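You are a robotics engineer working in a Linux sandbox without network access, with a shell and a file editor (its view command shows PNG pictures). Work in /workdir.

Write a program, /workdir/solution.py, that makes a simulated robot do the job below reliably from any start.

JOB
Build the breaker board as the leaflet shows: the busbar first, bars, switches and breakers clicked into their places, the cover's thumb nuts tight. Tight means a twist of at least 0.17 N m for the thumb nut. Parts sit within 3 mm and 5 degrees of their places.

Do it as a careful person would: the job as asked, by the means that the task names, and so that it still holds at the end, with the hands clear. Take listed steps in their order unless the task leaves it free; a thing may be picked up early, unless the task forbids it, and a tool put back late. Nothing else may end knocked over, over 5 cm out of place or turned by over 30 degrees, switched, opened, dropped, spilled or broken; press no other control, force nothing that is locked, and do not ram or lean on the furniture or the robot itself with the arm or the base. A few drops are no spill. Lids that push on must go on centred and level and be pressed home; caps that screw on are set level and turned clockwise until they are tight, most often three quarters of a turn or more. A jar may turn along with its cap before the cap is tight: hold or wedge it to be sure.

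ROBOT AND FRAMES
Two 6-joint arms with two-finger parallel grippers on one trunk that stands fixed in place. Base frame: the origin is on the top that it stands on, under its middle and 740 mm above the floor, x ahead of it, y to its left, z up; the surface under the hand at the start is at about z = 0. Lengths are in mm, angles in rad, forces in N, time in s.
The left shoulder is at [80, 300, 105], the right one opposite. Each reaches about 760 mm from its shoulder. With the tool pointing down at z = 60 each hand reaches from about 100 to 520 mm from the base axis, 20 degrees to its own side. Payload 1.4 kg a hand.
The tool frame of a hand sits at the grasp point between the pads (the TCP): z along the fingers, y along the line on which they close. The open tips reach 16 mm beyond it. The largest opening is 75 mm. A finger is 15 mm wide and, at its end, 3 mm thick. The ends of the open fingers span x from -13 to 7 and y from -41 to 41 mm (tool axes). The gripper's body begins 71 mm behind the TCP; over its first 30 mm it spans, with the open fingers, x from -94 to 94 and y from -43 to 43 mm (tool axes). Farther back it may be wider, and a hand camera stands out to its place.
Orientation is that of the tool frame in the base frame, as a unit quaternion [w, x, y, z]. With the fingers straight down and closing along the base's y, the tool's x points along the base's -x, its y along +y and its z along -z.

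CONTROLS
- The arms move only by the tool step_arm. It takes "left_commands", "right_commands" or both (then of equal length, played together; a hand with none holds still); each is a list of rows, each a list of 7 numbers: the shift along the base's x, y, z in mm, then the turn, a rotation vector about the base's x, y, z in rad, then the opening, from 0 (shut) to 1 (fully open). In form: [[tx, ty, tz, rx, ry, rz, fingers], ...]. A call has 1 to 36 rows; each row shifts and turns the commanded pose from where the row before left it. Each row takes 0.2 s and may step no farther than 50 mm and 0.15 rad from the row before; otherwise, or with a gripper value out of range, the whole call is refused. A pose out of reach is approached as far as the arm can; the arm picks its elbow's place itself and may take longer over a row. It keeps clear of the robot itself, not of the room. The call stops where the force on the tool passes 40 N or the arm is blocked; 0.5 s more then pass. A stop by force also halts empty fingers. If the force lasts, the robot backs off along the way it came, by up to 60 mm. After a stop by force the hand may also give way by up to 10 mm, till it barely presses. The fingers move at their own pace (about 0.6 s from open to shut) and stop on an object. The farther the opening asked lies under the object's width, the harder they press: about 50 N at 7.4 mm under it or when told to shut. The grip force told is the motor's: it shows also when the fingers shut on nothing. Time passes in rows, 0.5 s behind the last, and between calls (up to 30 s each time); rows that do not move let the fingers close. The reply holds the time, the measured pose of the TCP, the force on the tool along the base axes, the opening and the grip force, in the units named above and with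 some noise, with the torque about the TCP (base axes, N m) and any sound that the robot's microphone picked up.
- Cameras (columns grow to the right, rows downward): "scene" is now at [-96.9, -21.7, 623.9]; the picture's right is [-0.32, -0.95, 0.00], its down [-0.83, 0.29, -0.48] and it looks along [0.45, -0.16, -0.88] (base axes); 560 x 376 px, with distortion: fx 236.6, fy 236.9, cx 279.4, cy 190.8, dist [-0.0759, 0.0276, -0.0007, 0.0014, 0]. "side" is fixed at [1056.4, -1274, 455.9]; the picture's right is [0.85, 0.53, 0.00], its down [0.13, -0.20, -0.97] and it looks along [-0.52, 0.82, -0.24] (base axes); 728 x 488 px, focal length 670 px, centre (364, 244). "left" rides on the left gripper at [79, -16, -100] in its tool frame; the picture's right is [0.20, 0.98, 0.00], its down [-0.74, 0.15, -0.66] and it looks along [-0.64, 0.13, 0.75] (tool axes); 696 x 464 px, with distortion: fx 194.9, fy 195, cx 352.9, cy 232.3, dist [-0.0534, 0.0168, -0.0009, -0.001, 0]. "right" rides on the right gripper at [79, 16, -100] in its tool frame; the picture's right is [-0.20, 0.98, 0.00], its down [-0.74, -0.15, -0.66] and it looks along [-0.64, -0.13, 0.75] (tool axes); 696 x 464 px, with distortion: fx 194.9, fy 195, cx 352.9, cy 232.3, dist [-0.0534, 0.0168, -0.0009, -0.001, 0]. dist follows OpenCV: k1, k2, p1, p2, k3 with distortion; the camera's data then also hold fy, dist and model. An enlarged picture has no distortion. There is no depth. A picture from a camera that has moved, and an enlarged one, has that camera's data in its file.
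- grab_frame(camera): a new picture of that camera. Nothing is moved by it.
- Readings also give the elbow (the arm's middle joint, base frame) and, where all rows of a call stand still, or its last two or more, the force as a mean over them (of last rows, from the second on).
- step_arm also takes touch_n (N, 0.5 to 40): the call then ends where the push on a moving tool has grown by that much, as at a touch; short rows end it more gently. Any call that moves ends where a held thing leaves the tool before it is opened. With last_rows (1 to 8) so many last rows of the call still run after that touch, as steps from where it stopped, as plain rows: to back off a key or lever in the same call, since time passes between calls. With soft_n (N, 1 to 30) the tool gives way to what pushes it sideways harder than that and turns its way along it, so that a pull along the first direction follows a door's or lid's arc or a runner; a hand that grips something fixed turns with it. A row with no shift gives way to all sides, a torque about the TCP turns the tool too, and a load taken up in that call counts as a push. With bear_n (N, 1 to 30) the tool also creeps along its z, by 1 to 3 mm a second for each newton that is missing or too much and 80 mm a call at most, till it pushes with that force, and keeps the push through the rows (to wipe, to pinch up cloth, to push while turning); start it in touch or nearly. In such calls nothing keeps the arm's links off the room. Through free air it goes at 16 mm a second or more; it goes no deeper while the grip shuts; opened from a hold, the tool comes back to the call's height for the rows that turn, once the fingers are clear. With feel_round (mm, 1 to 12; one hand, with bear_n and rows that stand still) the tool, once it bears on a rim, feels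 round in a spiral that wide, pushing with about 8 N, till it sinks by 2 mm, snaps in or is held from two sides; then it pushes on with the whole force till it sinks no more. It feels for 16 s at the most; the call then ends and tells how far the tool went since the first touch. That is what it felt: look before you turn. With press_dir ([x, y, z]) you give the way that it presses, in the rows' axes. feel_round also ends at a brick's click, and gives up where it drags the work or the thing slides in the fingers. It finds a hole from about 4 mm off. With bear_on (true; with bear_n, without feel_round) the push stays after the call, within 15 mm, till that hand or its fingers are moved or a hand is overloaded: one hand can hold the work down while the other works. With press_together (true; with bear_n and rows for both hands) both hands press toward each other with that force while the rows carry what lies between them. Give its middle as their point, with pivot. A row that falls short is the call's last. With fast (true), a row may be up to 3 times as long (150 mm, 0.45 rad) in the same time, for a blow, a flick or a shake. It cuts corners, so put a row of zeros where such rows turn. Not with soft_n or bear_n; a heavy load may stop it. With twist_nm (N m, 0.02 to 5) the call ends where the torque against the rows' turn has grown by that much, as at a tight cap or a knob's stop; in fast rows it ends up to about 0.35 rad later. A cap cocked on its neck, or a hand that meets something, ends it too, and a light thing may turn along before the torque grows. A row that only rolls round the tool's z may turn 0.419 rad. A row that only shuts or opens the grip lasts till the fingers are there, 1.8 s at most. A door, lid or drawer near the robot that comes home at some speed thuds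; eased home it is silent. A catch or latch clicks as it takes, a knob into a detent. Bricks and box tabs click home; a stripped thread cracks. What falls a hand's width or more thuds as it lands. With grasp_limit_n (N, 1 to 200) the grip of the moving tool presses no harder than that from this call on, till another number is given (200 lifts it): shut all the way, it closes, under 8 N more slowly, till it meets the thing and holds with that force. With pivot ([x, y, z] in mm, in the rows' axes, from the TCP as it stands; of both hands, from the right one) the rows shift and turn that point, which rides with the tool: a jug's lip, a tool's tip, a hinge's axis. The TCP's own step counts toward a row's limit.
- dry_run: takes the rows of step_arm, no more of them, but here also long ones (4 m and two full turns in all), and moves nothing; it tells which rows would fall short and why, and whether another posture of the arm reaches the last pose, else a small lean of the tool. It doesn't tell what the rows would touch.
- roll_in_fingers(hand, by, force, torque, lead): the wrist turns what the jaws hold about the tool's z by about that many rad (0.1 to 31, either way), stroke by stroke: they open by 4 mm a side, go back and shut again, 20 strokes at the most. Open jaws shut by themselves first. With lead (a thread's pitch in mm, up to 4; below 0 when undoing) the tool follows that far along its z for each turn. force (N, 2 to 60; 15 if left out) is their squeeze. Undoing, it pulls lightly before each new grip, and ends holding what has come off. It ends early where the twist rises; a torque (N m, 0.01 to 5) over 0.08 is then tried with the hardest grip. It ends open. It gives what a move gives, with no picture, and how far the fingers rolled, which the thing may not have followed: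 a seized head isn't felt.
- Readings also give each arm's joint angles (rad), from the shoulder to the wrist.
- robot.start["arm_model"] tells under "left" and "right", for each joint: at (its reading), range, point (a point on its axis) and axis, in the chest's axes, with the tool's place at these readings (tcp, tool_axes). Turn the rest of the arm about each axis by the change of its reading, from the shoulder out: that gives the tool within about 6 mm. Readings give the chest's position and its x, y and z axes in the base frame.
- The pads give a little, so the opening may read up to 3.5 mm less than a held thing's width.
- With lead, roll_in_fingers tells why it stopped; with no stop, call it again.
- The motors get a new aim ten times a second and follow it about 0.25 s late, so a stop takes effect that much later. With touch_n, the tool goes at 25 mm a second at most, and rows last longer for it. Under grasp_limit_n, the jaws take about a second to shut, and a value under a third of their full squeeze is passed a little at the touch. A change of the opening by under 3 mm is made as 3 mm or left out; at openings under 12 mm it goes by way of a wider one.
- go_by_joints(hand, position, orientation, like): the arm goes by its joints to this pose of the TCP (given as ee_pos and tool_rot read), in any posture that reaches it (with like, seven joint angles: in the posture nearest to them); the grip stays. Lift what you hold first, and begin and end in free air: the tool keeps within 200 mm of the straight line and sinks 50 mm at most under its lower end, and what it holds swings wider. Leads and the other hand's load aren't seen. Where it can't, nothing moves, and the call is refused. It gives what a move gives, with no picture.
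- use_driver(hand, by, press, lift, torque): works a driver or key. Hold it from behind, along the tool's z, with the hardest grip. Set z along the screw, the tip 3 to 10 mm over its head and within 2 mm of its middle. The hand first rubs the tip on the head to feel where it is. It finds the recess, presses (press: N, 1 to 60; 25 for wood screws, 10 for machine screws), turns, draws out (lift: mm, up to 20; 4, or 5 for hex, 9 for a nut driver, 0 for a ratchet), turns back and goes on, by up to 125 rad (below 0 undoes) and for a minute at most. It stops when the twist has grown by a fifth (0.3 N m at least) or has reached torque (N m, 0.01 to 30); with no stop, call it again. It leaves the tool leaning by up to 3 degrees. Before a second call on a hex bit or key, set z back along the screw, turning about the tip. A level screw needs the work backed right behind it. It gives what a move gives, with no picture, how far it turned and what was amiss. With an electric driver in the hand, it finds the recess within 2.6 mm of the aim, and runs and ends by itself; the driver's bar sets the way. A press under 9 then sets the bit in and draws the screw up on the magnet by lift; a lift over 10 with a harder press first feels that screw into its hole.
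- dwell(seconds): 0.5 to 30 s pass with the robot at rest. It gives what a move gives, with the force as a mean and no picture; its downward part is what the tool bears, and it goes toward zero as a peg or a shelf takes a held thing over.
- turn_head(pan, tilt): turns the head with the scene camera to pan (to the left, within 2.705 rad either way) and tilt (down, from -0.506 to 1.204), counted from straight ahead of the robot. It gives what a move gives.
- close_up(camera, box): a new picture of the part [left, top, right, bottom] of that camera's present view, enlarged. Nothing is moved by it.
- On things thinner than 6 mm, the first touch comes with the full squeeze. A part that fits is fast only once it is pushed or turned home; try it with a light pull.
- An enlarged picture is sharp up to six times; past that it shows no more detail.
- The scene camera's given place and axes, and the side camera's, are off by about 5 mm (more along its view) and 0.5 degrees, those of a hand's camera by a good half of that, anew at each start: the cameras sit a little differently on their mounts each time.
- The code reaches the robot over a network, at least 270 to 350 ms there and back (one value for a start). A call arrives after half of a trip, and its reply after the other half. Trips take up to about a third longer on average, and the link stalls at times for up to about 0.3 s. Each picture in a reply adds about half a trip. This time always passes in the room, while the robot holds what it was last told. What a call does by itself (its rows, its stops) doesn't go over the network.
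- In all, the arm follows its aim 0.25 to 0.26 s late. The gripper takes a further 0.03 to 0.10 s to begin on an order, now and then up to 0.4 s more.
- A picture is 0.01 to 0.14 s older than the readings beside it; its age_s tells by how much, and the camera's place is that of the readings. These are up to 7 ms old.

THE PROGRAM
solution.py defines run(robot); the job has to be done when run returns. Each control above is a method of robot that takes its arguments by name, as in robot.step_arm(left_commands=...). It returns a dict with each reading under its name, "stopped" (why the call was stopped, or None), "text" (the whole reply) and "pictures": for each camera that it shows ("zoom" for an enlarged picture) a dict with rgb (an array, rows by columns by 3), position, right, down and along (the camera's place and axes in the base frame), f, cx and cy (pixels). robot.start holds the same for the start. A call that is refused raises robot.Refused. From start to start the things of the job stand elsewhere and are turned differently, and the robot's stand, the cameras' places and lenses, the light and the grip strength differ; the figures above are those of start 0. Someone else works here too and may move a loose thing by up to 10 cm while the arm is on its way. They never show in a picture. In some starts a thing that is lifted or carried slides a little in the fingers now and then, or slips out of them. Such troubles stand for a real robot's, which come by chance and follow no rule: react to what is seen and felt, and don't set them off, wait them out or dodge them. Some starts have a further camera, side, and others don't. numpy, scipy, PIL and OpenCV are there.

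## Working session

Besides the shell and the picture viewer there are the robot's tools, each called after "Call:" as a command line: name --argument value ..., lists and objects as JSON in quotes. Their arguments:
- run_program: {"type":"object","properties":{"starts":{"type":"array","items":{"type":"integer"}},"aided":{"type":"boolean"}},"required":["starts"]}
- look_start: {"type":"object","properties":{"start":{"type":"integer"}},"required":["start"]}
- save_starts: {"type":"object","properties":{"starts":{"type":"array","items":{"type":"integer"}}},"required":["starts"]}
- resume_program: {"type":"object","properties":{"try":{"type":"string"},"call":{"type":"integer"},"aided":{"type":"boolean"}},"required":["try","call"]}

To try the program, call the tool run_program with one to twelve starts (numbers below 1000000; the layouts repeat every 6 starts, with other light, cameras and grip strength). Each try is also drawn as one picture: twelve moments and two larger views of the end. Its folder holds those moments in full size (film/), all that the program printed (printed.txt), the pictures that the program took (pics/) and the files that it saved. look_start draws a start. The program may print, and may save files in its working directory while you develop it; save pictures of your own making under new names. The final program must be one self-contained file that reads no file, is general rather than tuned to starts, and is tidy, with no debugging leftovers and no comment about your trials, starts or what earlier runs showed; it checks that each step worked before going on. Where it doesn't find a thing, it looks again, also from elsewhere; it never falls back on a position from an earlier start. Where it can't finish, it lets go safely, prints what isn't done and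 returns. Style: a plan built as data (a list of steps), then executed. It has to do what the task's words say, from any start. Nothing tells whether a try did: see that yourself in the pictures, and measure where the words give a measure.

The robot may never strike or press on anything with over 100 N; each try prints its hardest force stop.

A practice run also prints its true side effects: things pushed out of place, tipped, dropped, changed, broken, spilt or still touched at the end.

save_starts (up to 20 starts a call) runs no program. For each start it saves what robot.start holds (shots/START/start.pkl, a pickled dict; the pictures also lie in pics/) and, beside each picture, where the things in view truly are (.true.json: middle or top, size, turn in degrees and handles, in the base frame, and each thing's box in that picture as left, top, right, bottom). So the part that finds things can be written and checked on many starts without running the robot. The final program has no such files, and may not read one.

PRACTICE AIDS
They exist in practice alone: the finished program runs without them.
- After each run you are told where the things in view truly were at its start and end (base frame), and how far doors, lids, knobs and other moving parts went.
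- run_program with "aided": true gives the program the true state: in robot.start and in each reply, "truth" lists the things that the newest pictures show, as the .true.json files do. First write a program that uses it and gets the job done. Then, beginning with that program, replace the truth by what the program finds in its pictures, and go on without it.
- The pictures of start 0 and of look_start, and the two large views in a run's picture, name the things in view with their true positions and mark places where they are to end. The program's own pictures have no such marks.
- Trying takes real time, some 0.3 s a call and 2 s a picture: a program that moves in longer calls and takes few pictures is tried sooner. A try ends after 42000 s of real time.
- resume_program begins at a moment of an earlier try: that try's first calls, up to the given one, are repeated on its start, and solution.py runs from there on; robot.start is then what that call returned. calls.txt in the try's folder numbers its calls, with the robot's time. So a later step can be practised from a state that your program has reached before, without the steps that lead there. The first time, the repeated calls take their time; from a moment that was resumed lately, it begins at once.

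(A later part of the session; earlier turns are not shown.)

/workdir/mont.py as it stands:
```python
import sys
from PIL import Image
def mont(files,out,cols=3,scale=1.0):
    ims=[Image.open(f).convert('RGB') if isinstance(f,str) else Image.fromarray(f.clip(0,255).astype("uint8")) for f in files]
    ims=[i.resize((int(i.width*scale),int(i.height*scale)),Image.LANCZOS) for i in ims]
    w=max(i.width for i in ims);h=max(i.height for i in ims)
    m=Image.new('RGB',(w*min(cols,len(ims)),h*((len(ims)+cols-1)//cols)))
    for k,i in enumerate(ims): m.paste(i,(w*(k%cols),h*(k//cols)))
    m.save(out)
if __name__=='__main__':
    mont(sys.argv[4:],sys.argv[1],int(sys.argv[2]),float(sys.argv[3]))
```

```bash
cd /workdir && cat src/e_arm.py
```

```text
# ---------------------------------------------------------------- arms

FRICTION = vec(7, 23, 19, 16, 17, 17) / 1000       # how far each joint trails its command, rad
STIFFNESS = vec(80, 85, 72, 10, 10, 10) * 1000     # N mm / rad
FULL_OPENING = 75.0


class Trouble(Exception):
    """A step cannot be done this way."""


def tool_reading(reply, side):
    w, x, y, z = reply[side + '_tool_rot']
    return pose(Rotation.from_quat([x, y, z, w]).as_matrix(), reply[side + '_ee_pos'])


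def zoom_on(robot, camera, view, points, most):
    """An enlarged picture of the part of a view that holds these points."""
    pixels = view.project(points)
    size = vec(view.width, view.height)
    half = size / 2 * min(1.0, max(1 / most, (np.ptp(pixels, axis=0) / size).max()))
    middle = np.clip((pixels.min(0) + pixels.max(0)) / 2, half, size - half)
    frame = [float(v) for v in (*np.maximum(middle - half, 0), *np.minimum(middle + half, size))]
    zoom = View(robot.close_up(camera=camera, box=frame)['pictures']['zoom'])
    zoom.T = view.T @ inv(view.told) @ zoom.told
    return zoom


def panorama(robot, camera, T=None):
    """All that a camera sees, put together from nine enlarged pictures."""
    frame = View(robot.grab_frame(camera=camera)['pictures'][camera])
    tiles = []
    for i, j in sorted(itertools.product(range(3), repeat=2), key=lambda ij: abs(ij[0] - 1) + abs(ij[1] - 1)):
        part = (0.32 * vec(i, j, i, j) + (0, 0, 0.36, 0.36)) * ([frame.width, frame.height] * 2)
        tiles.append(robot.close_up(camera=camera, box=[float(v) for v in part.round(1)])['pictures']['zoom'])
    view = stitched(tiles)
    if T is not None:
        view.T = T @ inv(frame.told) @ view.told
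    return view


class Arm:
    """One arm. It learns from its camera how its readings err, and leads its joints through their friction."""

    def __init__(self, robot, side):
        self.robot, self.side = robot, side
        self.chain = Chain(robot.start['arm_model'][side], vec(*robot.start['chest position']))
        self.mount = inv(tool_reading(robot.start, side)) @ View(robot.start['pictures'][side]).told
        self.errors = np.zeros(15)                  # six joints, the base's shift, the tool's shift and turn
        self.spread = np.diag(np.r_[[0.015, 0.015, 0.015, 0.04, 0.04, 0.04], [8, 8, 2], np.zeros(6)] ** 2)
        self.lag = np.zeros(6)                      # command less reading, joint by joint
        self.grip = FULL_OPENING
        self.held = None
        self.heard = ''
        self.q = None
        self.read(robot.start)
        self.forget(1.0)
        self.home = self.q.copy()

    def read(self, reply):
        coarse = vec(*reply[self.side + '_joint angles'])[Chain.USED]
        T, J = self.chain.jacobian(coarse)
        fine = J[:3] * 0.0003 ** 2
        miss = vec(*reply[self.side + '_ee_pos']) - T[:3, 3]
        q = coarse + fine.T @ np.linalg.solve(fine @ J[:3].T + 0.1 ** 2 * np.eye(3), miss)
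        if self.q is not None:
            self.forget(np.abs(q - self.q).max())
        self.q, self.stopped = q, reply.get('stopped')
        self.force = vec(*reply.get(self.side + '_mean force', reply[self.side + '_wrist_force']))
        self.torque = vec(*reply[self.side + '_torque'])
        self.opening = reply[self.side + '_width']
        if self.held:
            self.held.T = self.tool() @ self.held.in_hand

    def forget(self, turned):
        """What was learned about the tool's local error fades as the joints turn."""
        keep = math.exp(-turned / 0.6 - 0.01)
        fade = np.r_[np.ones(9), np.full(6, keep)]
        self.errors *= fade
        self.spread *= np.outer(fade, fade)
        self.spread[9:, 9:] += (1 - keep ** 2) * doubt(1.5, 0.5)

    def tool(self, q=None):
        """Where the tool truly is."""
        T = self.chain.forward((self.q if q is None else q) + self.errors[:6])
        return moved(T, self.errors[6:9] + self.errors[9:12], self.errors[12:])

    def angles(self, T, near=None):
        """The readings at which the tool truly has the pose T."""
        bare = moved(T, -self.errors[6:9] - self.errors[9:12], -self.errors[12:])
        q = self.chain.inverse(bare, None if near is None else near + self.errors[:6])
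        return None if q is None else q - self.errors[:6]

    def influence(self, point):
        """How the errors shift and turn a point that rides with the tool."""
        T, J = self.chain.jacobian(self.q + self.errors[:6])
        carry = np.eye(6)
        carry[:3, 3:] = -skew(point - T[:3, 3])
        return carry @ np.hstack([J, np.eye(6)[:, :3], np.eye(6)])

    def bodies(self):
        T = self.tool()
        return [(fingers_shape(round(self.opening)), T), (palm_shape(self.side), T)]

    def room(self, T, near=None):
        """How far from their limits the joints are at a pose of the tool; below 0 where it is out of reach."""
        return self.chain.room(self.angles(T, near))

    def inward(self, T):
        return unit((self.chain.points[0] - T[:3, 3]) * (1, 1, 0))

    def lifted(self, T, height):
        """The pose so much higher; at the edge of its reach the hand comes inward as well."""
        poses = [moved(T, height * (UP + share * self.inward(T))) for share in (0, 0.5, 1, 1.5)]
        return next((P for P in poses if self.room(P) > 0.02), poses[-1])

    def snap(self, *regions, most=4):
        """A picture from the hand, and an enlarged one of each set of points."""
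        view = View(self.robot.grab_frame(camera=self.side)['pictures'][self.side], self.tool() @ self.mount)
        return [view] + [zoom_on(self.robot, self.side, view, points, most) for points in regions]

    def play(self, aims, grips=None, rest=1, free=True, **options):
        """Commands these joint angles one after the other."""
        before, aim = self.q, self.q + self.lag
        grips = [self.grip] * len(aims) if grips is None else grips
        rows, T = [], self.chain.forward(aim)
        for aim, self.grip in zip(aims, grips):
            goal = self.chain.forward(aim)
            d, w = gap(T, goal)
            count = int(max(np.linalg.norm(d) / 48, np.linalg.norm(w) / 0.145)) + 1
            rows += [[*map(float, d / count), *map(float, w / count), self.grip / FULL_OPENING]] * count
            T = goal
        rows += [[0.0] * 6 + [self.grip / FULL_OPENING]] * rest
        for first in range(0, len(rows), 36):
            reply = self.robot.step_arm(**{self.side + '_commands': rows[first:first + 36]}, **options)
            self.read(reply)
            self.note(reply)
            if self.stopped:
                self.lag = self.deflection(-self.force)
                return
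        self.lag = aim - self.q
        if free:
            slid = np.clip((self.q - before) / 0.01, -1, 1) * (self.lag * (self.q - before) > 0)
            self.lag = np.clip(self.lag + 0.5 * np.abs(slid) * (np.sign(slid) * FRICTION - self.lag),
                               -1.2 * FRICTION, 1.2 * FRICTION)

    def note(self, reply):
        self.heard += str(reply.get('heard', ''))

    def deflection(self, force, at=None):
        """How far the commands must lead the joints for the tool to push with this force."""
        T, J = self.chain.jacobian(self.q)
        arm = np.zeros(3) if at is None else at - self.tool()[:3, 3]
        return J.T @ np.r_[force, np.cross(arm, force)] / STIFFNESS

    def lead(self, route):
        """Commands for a route of joint angles, each ahead of its joint by the friction."""
        lag, last, aims = np.clip(self.lag, -FRICTION, FRICTION), self.q.copy(), []
        for q in route:
            moving = np.abs(q - last) > 0.002
            lag = np.where(moving, 0.9 * FRICTION * np.sign(q - last), lag)
            last = np.where(moving, q, last)
            aims.append(last + lag)
        return aims

    def line(self, goal, step):
        """The joint angles along a straight line from the tool to the goal."""
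        here, q, route = self.tool(), self.q, []
        d, w = gap(here, goal)
        count = int(max(np.linalg.norm(d), 300 * np.linalg.norm(w)) / step) + 1
        for k in range(count):
            q = self.angles(between(here, goal, (k + 1) / count), q)
            if self.chain.room(q) < 0:
                raise Trouble('out of reach')
            route.append(q)
        return route

    def slide(self, goal, step=12, **options):
        self.play(self.lead(self.line(goal, step)), **options)

    def squeeze(self, opening, **options):
        self.play([self.q + self.lag], [min(opening, FULL_OPENING)], rest=2, **options)

    def tipped(self, q, rise):
        """The angles q with the shoulder alone turned so that the tool rises by so many mm."""
        rate = self.chain.jacobian(q)[1][2, 1]
        return q + np.eye(6)[1] * rise / rate

    def dip(self, depth, push=4.0):
        """Lowers the tool by the shoulder alone, which keeps its line best, till it is down or is pushed back."""
        goal = self.tool()[2, 3] - depth
        for _ in range(4):
            step, lag = self.tipped(self.q, goal - self.tool()[2, 3]) - self.q, 0.2 * self.lag
            lag[1] = max(FRICTION[1], self.lag[1] * np.sign(step[1])) * np.sign(step[1])
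            rows = int(self.tool()[2, 3] - goal) // 2 + 1
            self.play([self.q + lag + step * (k + 1) / rows for k in range(rows)], rest=2, free=False)
            if self.tool()[2, 3] < goal + 1 or self.force[2] > push or self.stopped:
                break

    def press(self, force, at=None):
        self.play([self.q + self.deflection(-force * UP, at)], rest=2, free=False)

    def relax(self):
        self.play([self.q], rest=2)

    def line_up(self, goal, weights, above):
        """Settles so far above a goal that a dip will take the tool through it."""
        q = self.angles(goal, self.q)
        if self.chain.room(q) < 0:
            raise Trouble('out of reach')
        hover = self.tool(self.tipped(q, above))
        d, w = gap(self.tool(), hover)
        if np.linalg.norm(d) > 4 or np.linalg.norm(w) > 0.03:
            self.slide(hover, 6)
        swing = self.chain.jacobian(q)[1][:, 1]
        level = np.eye(6) - np.outer(swing / swing[2], np.eye(6)[2])
        return self.settle(hover, np.vstack([weights @ level, np.eye(6)[2] / (0.7 * above)]))

    def settle(self, goal, weights, tries=10):
        """Nudges as few joints as it takes till the weighted miss from the goal is small; tells whether it is."""
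        for _ in range(tries):
            miss = weights @ np.concatenate(gap(self.tool(), goal))
            if np.linalg.norm(miss) < 1:
                return True
            J = weights @ self.chain.jacobian(self.q + self.errors[:6])[1]
            options = []
            for chosen in itertools.product((0, 1), repeat=6):
                A = J * chosen
                step = np.linalg.solve(A.T @ A + 100 * np.eye(6), A.T @ miss)
                scatter = 0.0015 ** 2 * (A * A).sum()
                options.append((((miss - A @ step) ** 2).sum() + scatter, chosen, step))
            _, chosen, step = min(options[1:], key=lambda option: option[0])
            way = np.sign(step)
            ahead = np.maximum(self.lag * way, 0.8 * FRICTION)
            self.play([self.q + np.where(chosen, step + way * ahead, 0.2 * self.lag)])
        return np.linalg.norm(weights @ np.concatenate(gap(self.tool(), goal))) < 1


def tolerance(tool, frame, shifts, turns):
    """Weights for a miss of the tool, from what a frame that rides with it may be off: mm and degrees, own axes."""
    carry = np.eye(6)
    carry[:3, 3:] = -skew(frame[:3, 3] - tool[:3, 3])
    own = np.kron(np.eye(2), frame[:3, :3].T)
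    return np.diag(1 / np.r_[np.ones(3) * shifts, np.radians(np.ones(3) * turns)]) @ own @ carry
```

```bash
cd /workdir && cat src/f_world.py src/g_plan.py
```

```text
# ---------------------------------------------------------------- what stands where

WORK_AREA = ((-50, -650), (900, 350))
TABLE_SAMPLES = table_grid((100, -500), (600, 200), 10).reshape(-1, 3)
HEAD_POSES = [(-0.3, 1.05), (-0.7, 0.95), (0.2, 1.1)]
MAP_CELL = 10


class Thing:
    """A rigid thing, where it is thought to be, and how surely."""

    def __init__(self, kind, T, shifts, turns):
        self.kind, self.shape = kind, kind.shape
        self.in_hand = None
        self.rest_at(T, shifts, turns)

    def rest_at(self, T, shifts, turns):
        """It rests at this pose, give or take so many mm and degrees along the table."""
        self.T, self.cov = T, doubt((shifts, shifts, min(shifts, 0.3)), (min(turns, 0.2), min(turns, 0.2), turns))

    def corners(self, margin=0.0):
        spans = zip(self.shape.low - margin, self.shape.high + margin)
        return apply(self.T, list(itertools.product(*spans)))


def levelled(T):
    return flat_pose(*T[:2, 3], yaw_of(T))


class World:
    """The things on the table and the two arms."""

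    def __init__(self, robot, wanted):
        self.robot = robot
        self.arms = [Arm(robot, side) for side in ('right', 'left')]
        self.arms[0].home[0] -= 1.1 * self.arms[0].chain.axes[0][2]
        self.stand = stand_shape()
        self.wanted = collections.Counter(wanted)   # the loose things by kind
        self.board, self.fixed, self.loose = None, [], []
        self.elbow_room = None

    def bodies(self, *leave_out):
        return [(self.stand, np.eye(4))] + [(t.shape, t.T) for t in self.fixed + self.loose if t not in leave_out]

    def hiding(self, *things):
        """All that may stand between a camera and these things."""
        return self.bodies(*things) + [body for arm in self.arms for body in arm.bodies()]

    def missing(self):
        return self.wanted - collections.Counter(t.kind.name for t in self.loose)

    def build_in(self, thing, place, merge):
        """A part has reached its place on the board; a merged one becomes part of the board's shape."""
        self.loose.remove(thing)
        self.wanted[thing.kind.name] -= 1
        if merge:
            self.board.shape = Shape(self.board.shape.solids + [s.shifted(place) for s in thing.shape.solids], 3.0)
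        else:
            thing.rest_at(self.board.T @ shift(*place), 0.5, 0.3)
            self.fixed.append(thing)

    # ---- looking over the table

    def head_view(self, pan, tilt):
        self.robot.turn_head(pan=pan, tilt=tilt)
        view = panorama(self.robot, 'scene')
        view.even_out(TABLE_SAMPLES)
        return view

    def find_fixed(self, view):
        """The leaflet and the board. The board's pose as the head sees it defines the frame of all else."""
        for name in ('leaflet', 'board'):
            if not any(t.kind.name == name for t in self.fixed):
                fits = spot(view, KINDS[name], WORK_AREA, self.hiding())
                log('find', name, [round(f.score, 2) for f in fits])  #DBG
                if fits and fits[0].score > KINDS[name].least:
                    self.fixed.append(Thing(KINDS[name], levelled(fits[0].T), 0.02, 0.01))
        self.board = next((t for t in self.fixed if t.kind.name == 'board'), None)

    def find_loose(self, view):
        for name, kind in KINDS.items():
            while self.missing()[name]:
                fits = spot(view, kind, WORK_AREA, self.hiding())
                log('find', name, [(round(f.score, 2), f.T[:2, 3].round().tolist(), round(np.degrees(yaw_of(f.T)))) for f in fits[:3]])  #DBG
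                if not fits or fits[0].score < kind.least:
                    break
                self.loose.append(Thing(kind, levelled(fits[0].T), 4, 1.5))

    def map_table(self, view):
        """Notes how far each place is from the table's edges and from things that are no part of the job."""
        places = table_grid(*WORK_AREA, MAP_CELL)
        rays = places.reshape(-1, 3) - view.T[:3, 3]
        owner = cast(self.bodies(), view.T[:3, 3], rays / np.linalg.norm(rays, axis=1, keepdims=True))[3]
        known = cv2.dilate((owner >= 0).reshape(places.shape[:2]).astype(np.uint8), np.ones((3, 3)))
        pixels = view.project(places)
        bare = (tint_gap(view.sample(pixels), vec(*TABLE)) < 0.13 ** 2) & view.inside(pixels)
        free = np.pad(cv2.medianBlur((bare | known).astype(np.uint8), 3), 1)
        self.elbow_room = MAP_CELL * cv2.distanceTransform(free, cv2.DIST_L2, 3)[1:-1, 1:-1]

    def survey(self):
        """Finds everything anew; what stays missing is sought with the head turned elsewhere."""
        self.loose = []
        for head in HEAD_POSES:
            view = self.head_view(*head)
            self.find_fixed(view)
            self.find_loose(view)
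            if self.elbow_room is None:
                self.map_table(view)
            if self.board and not self.missing():
                return

    # ---- measuring with the hands' cameras

    def find_mount(self, arm):
        """Measures where the hand's camera sits, by the open fingers in its picture."""
        fingers, T = fingers_shape(arm.opening, 1.0), arm.tool()
        views = arm.snap(apply(T, [(0, -40, 20), (0, 40, 20), (0, 0, -35)]), most=3.5)
        cov = doubt(3.5, 0.05) + doubt(0, 0.25, views[0].T[:3, 3] - T[:3, 3])
        starts = [T] + search(views[0], fingers, [T], cov, 16)
        rough = [fit_pose(views[:1], fingers, T, cov, start=S, reaches=(12, 8, 5, 3)) for S in starts]
        fit = best_first(fit_pose(views[1:], fingers, T, cov, start=f.T, reaches=(8, 5, 3)) for f in rough)[0]
        if fit.score > 0.3:
            arm.mount = inv(fit.T) @ views[0].T
        log('mount', arm.side, round(fit.score, 2), arm.mount[:3, 3])  #DBG
        return fit.score > 0.3

    def match(self, views, thing, cov, guesses=()):
        """Fits a thing near its expected pose; where that is unsure, several matches are weighed."""
        others, eye = self.hiding(thing), views[0].T[:3, 3]
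        far = np.linalg.norm(apply(thing.T, thing.shape.middle) - eye)
        blur = math.sqrt(np.trace(cov[:3, :3])) * views[0].focal[0] / far
        starts = [thing.T, *guesses]
        if blur > 3:
            starts += search(views[0], thing.shape, starts, cov, min(40, int(2.5 * blur)), others)
        reaches = (10, 6, 3) if blur > 3 else (5, 3)
        fits = best_first(fit_pose(views[:1], thing.shape, thing.T, cov, others, S, reaches, 500) for S in starts)
        if fits and len(views) > 1:
            fits = best_first([fit_pose(views, thing.shape, thing.T, cov, others, fits[0].T, (7, 4, 3))])
        log('   match', thing.kind.name, [(round(f.score, 2), f.count) for f in fits[:1]], fits and d6(thing.T, fits[0].T))  #DBG
        return fits[0] if fits and fits[0].score > 0.2 else None

    def sight(self, arm, views, thing):
        """Finds a resting thing in the hand's pictures, and corrects both its pose and the arm's errors."""
        H = arm.influence(thing.T[:3, 3])
        prior = H @ arm.spread @ H.T + thing.cov
        fit = self.match(views, thing, prior)
        if fit is None:
            return None
        loose, sharp = np.linalg.inv(prior), np.linalg.inv(fit.cov)
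        temper = np.linalg.inv(np.eye(6) + (sharp - loose) @ doubt(0.12, 0.08))
        after = np.linalg.inv(loose + temper @ (sharp - loose))
        offset = after @ temper @ sharp @ np.concatenate(gap(thing.T, fit.T))
        if offset @ loose @ offset > 60 and thing in self.loose:
            log('   surprise', round(offset @ loose @ offset))  #DBG
            return None
        gain = arm.spread @ H.T @ loose
        arm.errors -= gain @ offset
        arm.spread -= gain @ (prior - after) @ gain.T
        own = thing.cov @ loose @ offset
        thing.T = moved(thing.T, own[:3], own[3:])
        if arm.held:
            arm.held.T = arm.tool() @ arm.held.in_hand
        for view in views:
            view.T = arm.tool() @ arm.mount
        return fit

    def sight_held(self, arm, views, slip, guesses=()):
        """Measures how the held thing sits between the fingers; it may have slid by about 2 * slip mm."""
        thing, T = arm.held, arm.tool()
        axes = np.kron(np.eye(2), T[:3, :3])
        pivot = T[:3, :3].T @ (apply(T, (0, 0, 10)) - thing.T[:3, 3])
        cov = axes @ doubt((2 * slip, 0.7, 2 * slip), (1.0, 3 * slip, 1.0), pivot) @ axes.T
        fit = self.match(views, thing, cov, guesses)
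        if fit:
            thing.T, thing.in_hand = fit.T, inv(T) @ fit.T
        return fit


# ---------------------------------------------------------------- finding grasps, free places and ways

APPROACH = 45.0
JAW_PLAY = 16.0


def nearness(shape, T, bodies, enough):
    """The distance from a posed shape to the bodies and to the table, up to 'enough'."""
    for other, at in bodies:
        enough = separation(shape, T, other, at, enough)
    return enough


def height_of(shape, T):
    return apply(T, shape.skin)[:, 2].min()


def shortfall(value, least, ample):
    """A cost that grows from 0 to 4 as a margin shrinks from ample to the least that will do."""
    return math.inf if value < least else 4 * max(0.0, (ample - value) / (ample - least))


def pick_cost(world, arm, thing, T, grasp):
    """How awkward it is to take the thing, or to leave it, at the pose T with this grasp."""
    tool = T @ grasp.T
    q = arm.angles(tool)
    cost = shortfall(arm.chain.room(q), 0.03, 0.15)
    if cost == math.inf:
        return cost
    back = tool @ shift(0, 0, -APPROACH)
    cost += shortfall(min(arm.room(back, q), arm.room(arm.lifted(tool, 25), q)), 0.02, 0.06)
    if cost == math.inf:
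        return cost
    others, palm = world.bodies(thing), palm_shape(arm.side)
    fingers = fingers_shape(round(grasp.width + JAW_PLAY))
    for at in (tool, back):
        cost += shortfall(nearness(fingers, at, others, 8), 2.5, 8)
        cost += shortfall(nearness(palm, at, others + [(thing.shape, T)], min(20, height_of(palm, at))), 6, 20)
    return cost


def seat_cost(world, arm, thing, tool, width, rise):
    """How awkward it is to work at this pose of the tool, and to come down to it from so far above."""
    q, above = arm.angles(tool), moved(tool, rise * UP)
    cost = shortfall(arm.chain.room(q), 0.06, 0.25)
    if cost < math.inf:
        cost += shortfall(arm.room(above, q), 0.02, 0.1)
    if cost < math.inf:
        others = world.bodies(thing)
        cost += shortfall(nearness(palm_shape(arm.side), tool, others, 18), 6, 18)
        cost += shortfall(nearness(fingers_shape(round(width + 8)), tool, others, 0.5), 0, 0.5)
    return cost


Option = collections.namedtuple('Option', 'cost arm grasp start end')


def cheapest(options):
    return min((o for o in options if o.cost < math.inf), key=lambda o: o.cost, default=None)


def fittings(world, thing, seat, rise):
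    """The arms and grasps with which a thing can be put into its place, the best first."""
    found = []
    for arm, grasp in itertools.product(world.arms, thing.kind.fitting):
        ends = [seat @ twin for twin in thing.kind.twins]
        found.append(cheapest(Option(grasp.cost + seat_cost(world, arm, thing, end @ grasp.T, grasp.width, rise),
                                     arm, grasp, None, end) for end in ends))
    return sorted(filter(None, found), key=lambda o: o.cost)


def taking(world, thing, T, option):
    """The option with the best of the thing's like poses at T to start from."""
    return cheapest(option._replace(cost=option.cost + pick_cost(world, option.arm, thing, T @ twin, option.grasp),
                                    start=T @ twin) for twin in thing.kind.twins)


def direct_move(world, thing, options):
    best = None
    for option in options:
        if best is None or option.cost < best.cost:
            best = cheapest(filter(None, [best, taking(world, thing, thing.T, option)]))
    return best


def free_places(world, thing, near):
    """Points of the table with room for the thing, by their distance from a point."""
    places = table_grid(*WORK_AREA, MAP_CELL)[::3, ::3]
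    size = np.linalg.norm(thing.shape.high[:2])
    places = places[world.elbow_room[::3, ::3] > size + 10]
    room = np.min([shape.distance(apply(inv(T), places + 8 * UP)) for shape, T in world.bodies(thing)], axis=0)
    places = places[room > thing.shape.high[:2].min() + 30]
    return places[np.argsort(np.linalg.norm(places - near, axis=1))]


def setting_down(world, thing, holds, then=None):
    """The best hold and free place to put a thing down; 'then' is the option by which it is to be taken again."""
    best, tried = None, 0
    shoulder = (then or holds[0]).arm.chain.points[0]
    for place in free_places(world, thing, thing.T[:3, 3] * (1, 1, 0)):
        out = place - shoulder
        if not 190 < np.linalg.norm(out[:2]) < 480:
            continue
        for swing in (0, -0.5, 0.5, -1.0, 1.0, -1.5, 1.5):
            end = flat_pose(*place[:2], math.atan2(out[1], out[0]) + swing)
            cost = shortfall(nearness(thing.shape, end, world.bodies(thing), 40), 18, 40) + tried / 10
            if cost < math.inf and then:
                cost += 2 * pick_cost(world, then.arm, thing, end, then.grasp)
            for hold in holds:
                if cost + hold.cost < (best.cost if best else math.inf):
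                    total = cost + hold.cost + pick_cost(world, hold.arm, thing, end, hold.grasp)
                    best = cheapest(filter(None, [best, hold._replace(cost=total, end=end)]))
        tried += 1
        if best and best.cost < holds[0].cost + tried / 10:
            break
    return best


def shifting_move(world, thing, then):
    """A move that brings the thing to where the option 'then' can take it."""
    holds = []
    for grasp in thing.kind.moving:
        if len(holds) >= 6 and grasp.cost > holds[5].cost:
            break
        holds += filter(None, [taking(world, thing, thing.T, Option(grasp.cost, arm, grasp, None, None))
                               for arm in world.arms])
        holds.sort(key=lambda o: o.cost)
    return setting_down(world, thing, holds[:6], then) if holds else None


def clearance(world, arm, q, enough=30.0):
    """How near the hand at the angles q, and its load, come to anything."""
    T = arm.tool(q)
    moving = [(fingers_shape(round(arm.grip if arm.held is None else arm.opening)), T), (palm_shape(arm.side), T)]
    if arm.held:
        moving.append((arm.held.shape, T @ arm.held.in_hand))
    others = world.bodies(arm.held) + [body for a in world.arms if a is not arm for body in a.bodies()]
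    for shape, at in moving:
        enough = nearness(shape, at, others, min(enough, height_of(shape, at)))
    return enough


def way_up(arm, q, height):
    """The joint angles on the way straight up to a height; the tool leans outward where it must."""
    T = arm.tool(q)
    route, lean = [q], 0.0
    count = math.ceil((height - T[2, 3]) / 20)
    for k in range(count):
        while True:
            goal = moved(T, UP * (height - T[2, 3]) * (k + 1) / count, np.cross(UP, arm.inward(T)) * lean)
            q = arm.angles(goal, route[-1])
            if arm.chain.room(q) > 0.02:
                break
            lean += 0.035
            if lean > 1.0:
                return None
        route.append(q)
    return route


def way_to(world, arm, end):
    """Up, across and down to the joint angles 'end', along the lowest way that keeps clear of everything."""
    margins = [min(22, clearance(world, arm, q)) for q in (arm.q, end)]
    lowest, ways = min(arm.tool()[2, 3], arm.tool(end)[2, 3]), []
    for height in (0, 70, 95, 120, 145, 170, 200, 230, 260, 300):
        if 0 < height < lowest + 8:
            continue
        up, down = way_up(arm, arm.q, height), way_up(arm, end, height)
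        if not (up and down):
            continue
        count = int(np.abs((down[-1] - up[-1]) / (0.05, 0.05, 0.07, 0.1, 0.1, 0.1)).max()) + 1
        across = list(np.linspace(up[-1], down[-1], count + 1))
        needs = [(q, min(22, margins[0] + 3 * k, margins[1] + 3 * (count - k))) for k, q in enumerate(across)]
        needs += [(q, margin - 2) for route, margin in zip((up, down), margins) for q in route[1:-1]]
        spare = min(clearance(world, arm, q, need + 1) - need for q, need in needs)
        ways.append((spare, up[1:-1] + across + down[-2::-1]))
        if spare > -1:
            break
    spare, route = max(ways, key=lambda way: way[0], default=(-math.inf, None))
    log('   travel', arm.side, arm.tool(end)[:3, 3].round(), 'height', height, 'spare', round(spare, 1), 'margins', np.round(margins))  #DBG
    if spare < -12:
        raise Trouble('there is no free way')
    return route


def travel(world, arm, end):
    if arm.chain.room(end) < 0:
        raise Trouble('it is out of reach')
    arm.play(arm.lead(way_to(world, arm, end)))
    if arm.stopped or np.abs(arm.q - end).max() > 0.06:
        raise Trouble('the arm was stopped on its way')
```

```bash
cd /workdir && cat dev.py test_plan.py test_find.py && cat exp/base1.py | sed -n 1,330p && cat exp/e7.py
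```

```text
exec(open('/workdir/src/a_geom.py').read())
import json,pickle,glob
from PIL import Image
from mont import mont
np.set_printoptions(precision=2,suppress=True,linewidth=170)
def load(f):
    f=f[:-4] if f.endswith('.png') else f
    c=json.load(open(f+'.json'))
    for k in('position','right','down','along','dist'):
        if k in c: c[k]=np.array(c[k],float)
    c['rgb']=np.array(Image.open(f+'.png').convert('RGB')); return c
def pic(run,n): return load(glob.glob(f'/workdir/runs/{run}/pics/{n:03d}_*.png')[0])
def campose(c): return pose(np.array([c['right'],c['down'],c['along']]).T,c['position'])
def back(c,u,z):
    d=c['along']+c['right']*(u[0]-c['cx'])/c['f']+c['down']*(u[1]-c['cy'])/c['f']
    return c['position']+d*(z-c['position'][2])/d[2]
def rectify(c,T,xr,yr,s=4,grid=10):
    X,Y=np.meshgrid(np.arange(xr[0],xr[1],1/s),np.arange(yr[1],yr[0],-1/s))
    P=apply(inv(campose(c))@T,np.stack([X,Y,0*X],-1))
    im=cv2.remap(c['rgb'],(c['f']*P[...,0]/P[...,2]+c['cx']-.5).astype('f4'),(c['f']*P[...,1]/P[...,2]+c['cy']-.5).astype('f4'),cv2.INTER_CUBIC)
    return im
def gridded(im,xr,yr,s=4,grid=10):
    im=im.copy()
    for x in range(-(-xr[0]//grid)*grid,xr[1],grid):
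        for y in range(-(-yr[0]//grid)*grid,yr[1],grid):
            cv2.circle(im,(int((x-xr[0])*s),int((yr[1]-y)*s)),1,(255,0,0),-1)
        if x%(2*grid)==0: cv2.putText(im,str(x),(int((x-xr[0])*s)-10,12),0,.4,(255,255,0))
    for y in range(-(-yr[0]//grid)*grid,yr[1],grid):
        if y%(2*grid)==0: cv2.putText(im,str(y),(0,int((yr[1]-y)*s)+4),0,.4,(255,255,0))
    return im
for f in('b_shape','d_view'): exec(open(f'/workdir/src/{f}.py').read())
def draw(view,items,others=(),k=2):
    im=cv2.resize(view.rgb,None,fx=k,fy=k,interpolation=cv2.INTER_CUBIC)
    for shape,T in items:
        e=Edges(view,shape,T,[o for o in list(items)+list(others) if o[1] is not T],most=3000)
        for u in e.pixels: cv2.circle(im,tuple(((u+.5)*k*16-8).astype(int)),12,(255,0,0),-1,cv2.LINE_AA,4)
    return im
def shot(run,n):
    fs=sorted(glob.glob(f'/workdir/runs/{run}/pics/*.png')); out=[]
    for f in fs:
        k=int(f.split('/')[-1][:3])
        if k==n: out.append(View(load(f)))
        elif k>n and out:
            if 'zoom' not in f: break
            v=View(load(f))
            if np.linalg.norm(v.T[:3,3]-out[0].T[:3,3])<1: v.T=out[0].T; out.append(v)
    return out
def bundle(make,P,free,shots,Ts,spacing=2.037,iters=(7,5,4,4,3),others=None,prior=2.):
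    P=dict(P); Ts=list(Ts); n=len(free)
    for reach in iters:
        S=Shape(make(P),spacing); Sd=[Shape(make({**P,k:P[k]+1e-4}),spacing) for k in free]
        A=np.eye(n)/prior**2; b=np.zeros(n); sc=[]
        for i,vs in enumerate(shots):
            oth=others[i] if others else ()
            f=fit_pose(vs,S,Ts[i],doubt(10,5),oth,reaches=(reach,),most=2500); T=Ts[i]=f.T; sc.append(f.score)
            H=np.zeros((6+n,6+n)); g=np.zeros(6+n)
            for v in vs:
                e=Edges(v,S,T,oth,2500)
                if len(e)<5: continue
                pl,me=e.candidates(reach); sig=np.hypot(.6,.2*e.scale*reach/3)
                like=me*np.exp(-.5*(pl/sig[:,None]/1.5)**2); sh=like/(like.sum(1,keepdims=True)+.1)
                eye=apply(inv(T),v.T[:3,3]); J=e.jacobian(T,T[:3,3])
                Jd=np.stack([(((s.outline(eye)[1][e.index]-e.local)@T[:3,:3].T)*J[:,:3]).sum(1)/1e-4 for s in Sd],1)
                J=np.hstack([J,Jd]); w=e.weight/sig**2*.3
                H+=J.T@(J*(w*sh.sum(1))[:,None]); g+=J.T@(w*(sh*pl).sum(1))
            K=np.linalg.inv(H[:6,:6]+np.linalg.inv(doubt(10,5)))
            A+=H[6:,6:]-H[6:,:6]@K@H[:6,6:]; b+=g[6:]-H[6:,:6]@K@g[:6]
        d=np.linalg.solve(A,b)
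        for k,x in zip(free,d): P[k]+=x
    sd=np.sqrt(np.diag(np.linalg.inv(A)))
    print(' '.join(f'{k}={P[k]:.2f}({s:.2f})' for k,s in zip(free,sd))); print('scores',np.array(sc))
    return P,Ts
def plot(series,w=500,h=350,title=''):
    im=np.full((h,w,3),255,np.uint8); X=np.concatenate([s[0] for s in series]);Y=np.concatenate([s[1] for s in series])
    x0,x1,y0,y1=X.min(),X.max()+1e-9,Y.min(),Y.max()+1e-9
    f=lambda x,y:(int(40+(x-x0)/(x1-x0)*(w-50)),int(h-20-(y-y0)/(y1-y0)*(h-35)))
    for k in range(5):
        x=x0+(x1-x0)*k/4;y=y0+(y1-y0)*k/4
        cv2.line(im,f(x,y0),f(x,y1),(220,)*3);cv2.line(im,f(x0,y),f(x1,y),(220,)*3)
        cv2.putText(im,f'{x:.3g}',(f(x,y0)[0]-15,h-5),0,.35,(0,0,0));cv2.putText(im,f'{y:.3g}',(0,f(x0,y)[1]),0,.35,(0,0,0))
    cv2.putText(im,title,(60,12),0,.45,(0,0,0))
    for s,c in zip(series,[(0,0,255),(255,0,0),(0,160,0),(200,120,0),(160,0,160),(0,160,160)]):
        p=[f(x,y) for x,y in zip(*s)]
        cv2.polylines(im,[np.array(p)],False,c,1)
        for u in p: cv2.circle(im,u,2,c,-1)
    return im
def logged(run):
    """(call number, views, state after the following non-picture call's start) for each hand picture of a Spy run"""
    d=glob.glob(f'/workdir/runs/{run}*')[0]; L=pickle.load(open(d+'/log.pkl','rb')); S=pickle.load(open(d+'/states.pkl','rb'))
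    fs=[f for f in sorted(glob.glob(d+'/pics/*.png')) if not f.split('/')[-1].startswith('000')]
    calls=[l for l in L if l[1] in('grab_frame','close_up')]; fs=fs[-len(calls):]; out=[]
    for (n,name,k,r),f in zip(calls,fs):
        if name=='grab_frame': out.append([n,k['camera'],[f]])
        elif out: out[-1][0]=n; out[-1][2].append(f)
    res=[]
    for n,cam,ff in out:
        if cam in('left','right'):
            st=S[n]; a=st['arms'][cam]; c=Chain.__new__(Chain); c.__dict__.update(a['chainvars']); e=a['errors']
            tool=moved(c.forward(a['q']+e[:6]),e[6:9]+e[9:12],e[12:])
            res.append(dict(n=n,files=ff,cam=tool@a['mount'],tool=tool,opening=a['opening'],held=None if a['heldi'] is None else st['things'][a['heldi']]['name'],T={t['name']:t['T'] for t in st['things']},side=cam))
    return res
def views_of(s): return [View(load(f),s['cam']) for f in s['files']]
for f in('c_models','cc_kinds','dd_find'): exec(open(f'/workdir/src/{f}.py').read())
def pano(s,run='015'):
    fs=sorted(glob.glob(f'/workdir/runs/{run}_start{s}/pics/*zoom.png'))[-9:]; return stitched([load(fs[k]) for k in (4,1,3,5,7,0,2,6,8)])
def truth(s):
    t=[]
    for k in (s%6,s%6+6,s%6+12):
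      for f in glob.glob(f'/workdir/shots/{k}/pics/*.true.json'):
        for u in json.load(open(f))['things']:
            if not any(u['centre']==v['centre'] for v in t): t.append(u)
    return t
def ground(v,u,z):
    d=v.T[:3,:3]@np.r_[(np.array(u)-v.centre)/v.focal,1]; return v.T[:3,3]+d*(z-v.T[2,3])/d[2]
def log(*a): print(*a)
def d6(A,B):
    D=inv(A)@B; return np.r_[D[:3,3],np.degrees(rotvec_of(D[:3,:3]))].round(1)
for f in('e_arm','f_world','g_plan'): exec(open(f'/workdir/src/{f}.py').read())
class Fake:
    def __init__(s,n): s.start=pickle.load(open(f'/workdir/shots/{n}/start.pkl','rb'))
exec(open('dev.py').read())
import time,sys
STEPS=[('busbar',(0,-36.4,4),40),('blue neutral bar',(-48,64,18),30),('green earth bar',(48,64,18),30),('black main switch',(-72,0,25.5),35),('orange safety switch',(-36,0,25.5),35),('red breaker',(-9,0,25.5),35),('yellow breaker',(9,0,25.5),35),('yellow breaker',(27,0,25.5),35),('blue breaker',(45,0,25.5),35),('blue breaker',(63,0,25.5),35),('green breaker',(81,0,25.5),35),('cover',(0,0,12.2),100),('thumb nut',(-102,-62,76.2),30),('thumb nut',(102,62,76.2),30)]
def desc(o):
    if o is None: return 'NONE'
    G=o.grasp.T; tip=apply(G,(0,0,16)).round(); return f'{o.arm.side[0]} cost {o.cost:.1f} tip {tip} tilt {np.degrees(np.arccos(-G[2,2])):.0f} lean {np.degrees(o.grasp.lean):.0f} w {o.grasp.width:.0f}'
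for s in map(int,sys.argv[1:]):
    w=World(Fake(s),[n for n,_,_ in STEPS]); F=pickle.load(open(f'found{s}.pkl','rb'))
    for n,T in F: (w.fixed if n in('leaflet','board') else w.loose).append(Thing(KINDS[n],levelled(T),4,1))
    w.board=w.fixed[1]; v=pano(s); v.even_out(TABLE_SAMPLES); w.map_table(v); cv2.imwrite(f'pics/map{s}.png',cv2.resize(w.elbow_room.clip(0,255).astype(np.uint8),None,fx=4,fy=4,interpolation=0)[::-1])
    print('start',s)
    for n,p,rise in STEPS:
        t0=time.time(); t=[t for t in w.loose if t.kind.name==n][0]; opts=fittings(w,t,w.board.T@shift(*p),rise)
        if not opts: print(n,'no fitting'); w.build_in(t,p,'bar' not in n and n not in('cover','thumb nut')); continue
        d=direct_move(w,t,opts); line=f' {n[:8]} {t.T[:2,3].round()} fit {opts[0].cost:.1f}: '+desc(d)
        if d is None or d.cost>opts[0].cost+5:
            m=shifting_move(w,t,opts[0]); line+=' | shift '+desc(m)+(f' to {m.end[:2,3]} {np.degrees(yaw_of(m.end)):.0f}' if m else '')
        if 'shift' in line or d.cost>2: print(line,f'{time.time()-t0:.0f}s',flush=True)
        w.build_in(t,p,'bar' not in n and n not in('cover','thumb nut'))
exec(open('dev.py').read())
import time,sys
N={'cover':'breaker board cover','busbar':'comb'}
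area=((-50,-650),(900,350)); out={}
for s in map(int,sys.argv[1:]):
    v=pano(s); v.even_out(table_grid((100,-500),(600,200),10).reshape(-1,3)); others=[(stand_shape(),np.eye(4))]; t0=time.time(); line=''
    for n,k in KINDS.items():
        fs=spot(v,k,area,others); m=2 if n in('yellow breaker','blue breaker','thumb nut') else 1
        line+=f'{n[:7]}:'
        for f in fs[:m]:
            tr=[u for u in truth(s) if u['name'].startswith(N.get(n,n))]
            if tr:
                u=min(tr,key=lambda u:np.linalg.norm(u['centre'][:2]-f.T[:2,3])); e=f.T[:2,3]-u['centre'][:2]; a=(np.degrees(yaw_of(f.T))-u['yaw']+180/k.folds)%(360/k.folds)-180/k.folds
                if np.linalg.norm(e)>25 or abs(a)>8: line+='WRONG(%.0f %.0f %.0f) '%(*e,a)
            others.append((k.shape,f.T)); out.setdefault(s,[]).append((n,f.T))
        line+=' '.join('%.2f'%f.score for f in fs[:m+1])+' | '
    print(s,round(time.time()-t0),line)
    pickle.dump(out[s],open(f'found{s}.pkl','wb'))

import pickle
np.set_printoptions(precision=1,suppress=True,linewidth=170)
DOWN=np.diag([-1.,1,-1])
def hand(x,y,z,yaw=0,tilt=0,side=0):
    return pose(rot((0,0,np.radians(yaw)))@rot((0,-np.radians(tilt),0))@rot((np.radians(side),0,0))@DOWN,(x,y,z))
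def tip(x,y,z,yaw=0,tilt=0): return hand(x,y,z,yaw,tilt)@shift(0,0,-16)
def d6(A,B):
    D=inv(A)@B; return np.r_[D[:3,3],np.degrees(rotvec_of(D[:3,:3]))].round(1)
L0=dict(busbar=(437,-408,-21),cover=(661,-305,-43),bluebar=(491,-336,-57),greenbar=(594,-419,-34),black=(326,147,-11),orange=(213,-238,-66),red=(219,-54,-54),yellow=(360,1,-58),yellow2=(123,44,-71),blue=(126,-107,-72),blue2=(220,194,-43),green=(335,50,-49),nut=(300,-280,-62),nut2=(367,-284,-48))
def setup(robot):
    w=World(robot); w.board.rest_at(flat_pose(411,-156,np.radians(-44.5)),.01,.01); w.board.cov*=.01; P={}
    for n,(x,y,a) in L0.items():
        k=n.rstrip('2')
        S={'busbar':busbar_shape,'cover':cover_shape,'nut':nut_shape,'bluebar':lambda:bar_shape('blue'),'greenbar':lambda:bar_shape('green')}.get(k,lambda:breaker_shape(k,2 if k in('black','orange') else 1))()
        P[n]=t=Thing(n,S); t.rest_at(flat_pose(x,y,np.radians(a)),3,1.5); w.things.append(t)
    for a in w.arms.values():
        def note(reply,a=a):
            ex=[l for l in reply['text'].split('\n') if not any(l.startswith(p) for p in('t:','left_','right_','chest','head','right joints','left joints'))]
            if ex or reply['stopped']: print('   !',reply['stopped'],ex)
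            Arm.note(a,reply)
        a.note=note
    return w,P
def keep(name,views,items,w):
    ims=[]
    for v in views:
        im=v.rgb.copy()
        for t in items:
            for u in Edges(v,t.shape,t.T,w.hiding(t),most=1500).pixels: cv2.circle(im,tuple((u*16).astype(int)),8,(255,0,0),-1,cv2.LINE_AA,4)
        ims.append(im[:460])
    cv2.imwrite(name+'.png',np.hstack(ims)[...,::-1])
def pick(w,a,t,G,width):
    a.grip=min(75,width+22)
    w.travel(a,moved(t.T@G,(0,0,45)))
    w.sight(a,a.snap(t.corners(8)),t)
    a.slide(moved(t.T@G,(0,0,22)))
    vs=a.snap(t.corners(8)); w.sight(a,vs,t); keep('pre_'+t.name,vs,[t],w)
    a.slide(t.T@G,6); g=t.T@G
    a.settle(g,tolerance(g,g,(1.5,1,1),(1.5,2,1.5)),3); print('at grasp',d6(g,a.tool()),a.force)
    a.squeeze(0); print('width',a.opening,d6(g,a.tool()))
    a.held=t; t.in_hand=inv(a.tool())@t.T
    a.slide(moved(a.tool(),(0,0,25)),8)
    vs=a.snap(t.corners(8)); w.sight_held(a,vs); keep('held_'+t.name,vs,[t],w); print('in hand',d6(inv(G),t.in_hand),a.opening)
def align(w,a,t,S,h,n=2):
    for k in range(n):
        vs=a.snap(t.corners(14)); w.sight_held(a,vs,.4); w.sight(a,vs,w.board)
        g=S@shift(0,0,h)@inv(t.in_hand)
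        if np.linalg.norm(gap(a.tool(),g)[0])>4: a.slide(g,6)
        ok=a.settle(g,tolerance(g,S@shift(0,0,h),(.5,.5,1.5),(1,.6,.4))); print('aligned',ok,d6(S,t.T))
    return vs
def lower(w,a,t,S,h0,h1=-8,step=2.):
    for h in np.arange(h0-step,h1,-step):
        a.play(a.lead([a.angles(S@shift(0,0,h)@inv(t.in_hand),a.q)]),rest=2,free=a.force[2]<3); print('  down',h,d6(S,t.T),a.force)
        if a.force[2]>5: break
def press(w,a,t,S,forces):
    for f in forces:
        a.play([a.q+a.deflection(-UP*f)],rest=2,free=False); print('  press',f,d6(S,t.T),a.force,a.torque)
        if a.heard: break
def release(w,a,t,S,width):
    a.play([a.q],rest=2); a.squeeze(width+7); a.held=None; t.rest_at(t.T,1,1); t.cov=doubt(1.5,2)
    a.slide(moved(a.tool(),(0,0,25)),8)
    vs=a.snap(t.corners(14)); w.sight(a,vs,w.board); w.sight(a,vs,t); keep('done_'+t.name,vs,[t,w.board],w); print('DONE',t.name,d6(S,t.T),a.heard); a.heard=''
import copy,traceback,glob
class Spy:
    """counts calls, records the program's state before each call (= state after the previous one)"""
    def __init__(s,robot,first=0):
        s.r=robot; s.start=robot.start; s.Refused=robot.Refused; s.n=first; s.w=None; s.states={}; s.log=[]
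    def state(s):
        w=s.w
        return copy.deepcopy(dict(arms={k:{a:b for a,b in x.__dict__.items() if a not in('robot','chain','held','note')}|{'chainvars':x.chain.__dict__,'heldi':w.things.index(x.held) if x.held else None} for k,x in w.arms.items()},
             things=[{a:b for a,b in t.__dict__.items() if a in('name','T','cov','in_hand','placed')} for t in w.things]))
    def restore(s,run,n):
        st=pickle.load(open(glob.glob(f'/workdir/runs/{run}*/states.pkl')[0],'rb'))[n]; w=s.w; s.n=n
        for t,d in zip(w.things,st['things']): t.__dict__.update(d)
        for k,d in st['arms'].items():
            a=w.arms[k]; a.chain.__dict__.update(d.pop('chainvars')); i=d.pop('heldi'); a.__dict__.update(d); a.held=None if i is None else w.things[i]
    def __getattr__(s,name):
        def f(**k):
            if s.w: s.states[s.n]=s.state()
            r=getattr(s.r,name)(**k); s.n+=1; s.log.append((s.n,name,k,{a:b for a,b in r.items() if a!='pictures'})); return r
        return f
    def save(s):
        s.states[s.n]=s.state(); pickle.dump(s.states,open('states.pkl','wb')); pickle.dump(s.log,open('log.pkl','wb'))
_print=print
def run(robot):
    global print
    if 'arm_model' not in robot.start:
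        robot.start={**pickle.load(open('/workdir/shots/6/start.pkl','rb'))}
    spy=Spy(robot); print=lambda *a,**k:_print(f'[{spy.n}]',*a,**k)
    w,P=setup(spy); spy.w=w
    try: main(spy,w,P,w.arms['right'])
    except Exception: traceback.print_exc()
    spy.save()
def pull(a,f=8):
    z=a.tool()[2,3]; a.play([a.q+a.deflection(UP*f)*.5+ (a.angles(moved(a.tool(),(0,0,6)),a.q)-a.q)*2],rest=3,free=False); print('  pull',(a.tool()[2,3]-z).round(1),a.force)
def feel(w,a,t,S,f=20,r=3):
    a.play([],rest=3,free=False,bear_n=f,feel_round=r,press_dir=[0,0,-1]); a.lag=a.deflection(-a.force); print('  feel',d6(S,t.T),a.force)

def look(w,a,t,slip=.4):
    vs=a.snap(t.corners(14)); w.sight(a,vs,w.board); w.sight_held(a,vs,slip); return vs
def peck(w,a,t,S,entry,above=4,tol=((.4,.4,9),(1.2,.6,.4)),tries=4,forces=(10,15,20,25,30,35)):
    E=S@shift(0,0,entry)
    for k in range(tries):
        for i in range(2):
            vs=look(w,a,t); g=E@inv(t.in_hand); q=a.q; ok=a.line_up(g,tolerance(g,E,*tol),above); print('  lined',ok,d6(S,t.T))
        keep(f'over_{t.name}_{k}',vs,[t,w.board],w)
        a.dip(d6(S,t.T)[2]+2); print('  dipped',d6(S,t.T),a.force)
        vs=look(w,a,t); print('  seen',d6(S,t.T)); keep(f'in_{t.name}_{k}',vs,[t,w.board],w)
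        if d6(S,t.T)[2]<entry-1:
            press(w,a,t,S,forces)
            if a.heard: return True
            a.play([a.q],rest=2); pull(a); return False
        a.dip(-(above+entry-d6(S,t.T)[2]))
def main(robot,w,P,a):
    B=w.board.T
    print('mount',w.find_mount(a),a.mount[:3,3])
    w.travel(a,hand(390,-160,140,-44,14)); vs=a.snap(); w.sight(a,vs,w.board)
    for n,S,G,width,h,off in (('busbar',(0,-36.4,4),tip(-3,0,4,0,10),7,10,0),('orange',(-36,0,26),tip(-3,0,50,0,8),44.6,4,0),('red',(-9,0,26),tip(-3,0,50,0,8),44.6,4,6),('yellow',(9,0,26),tip(-3,0,50,0,8),44.6,4,6)):
        t=P[n]; S=B@shift(*S)
        pick(w,a,t,G,width)
        w.travel(a,S@shift(off*2,0,40)@inv(t.in_hand))
        look(w,a,t)
        if off: a.slide(S@shift(off,0,h+6)@inv(t.in_hand),6); look(w,a,t)
        peck(w,a,t,S@shift(.5 if off else 0,0,0),h)
        release(w,a,t,S,width)
```

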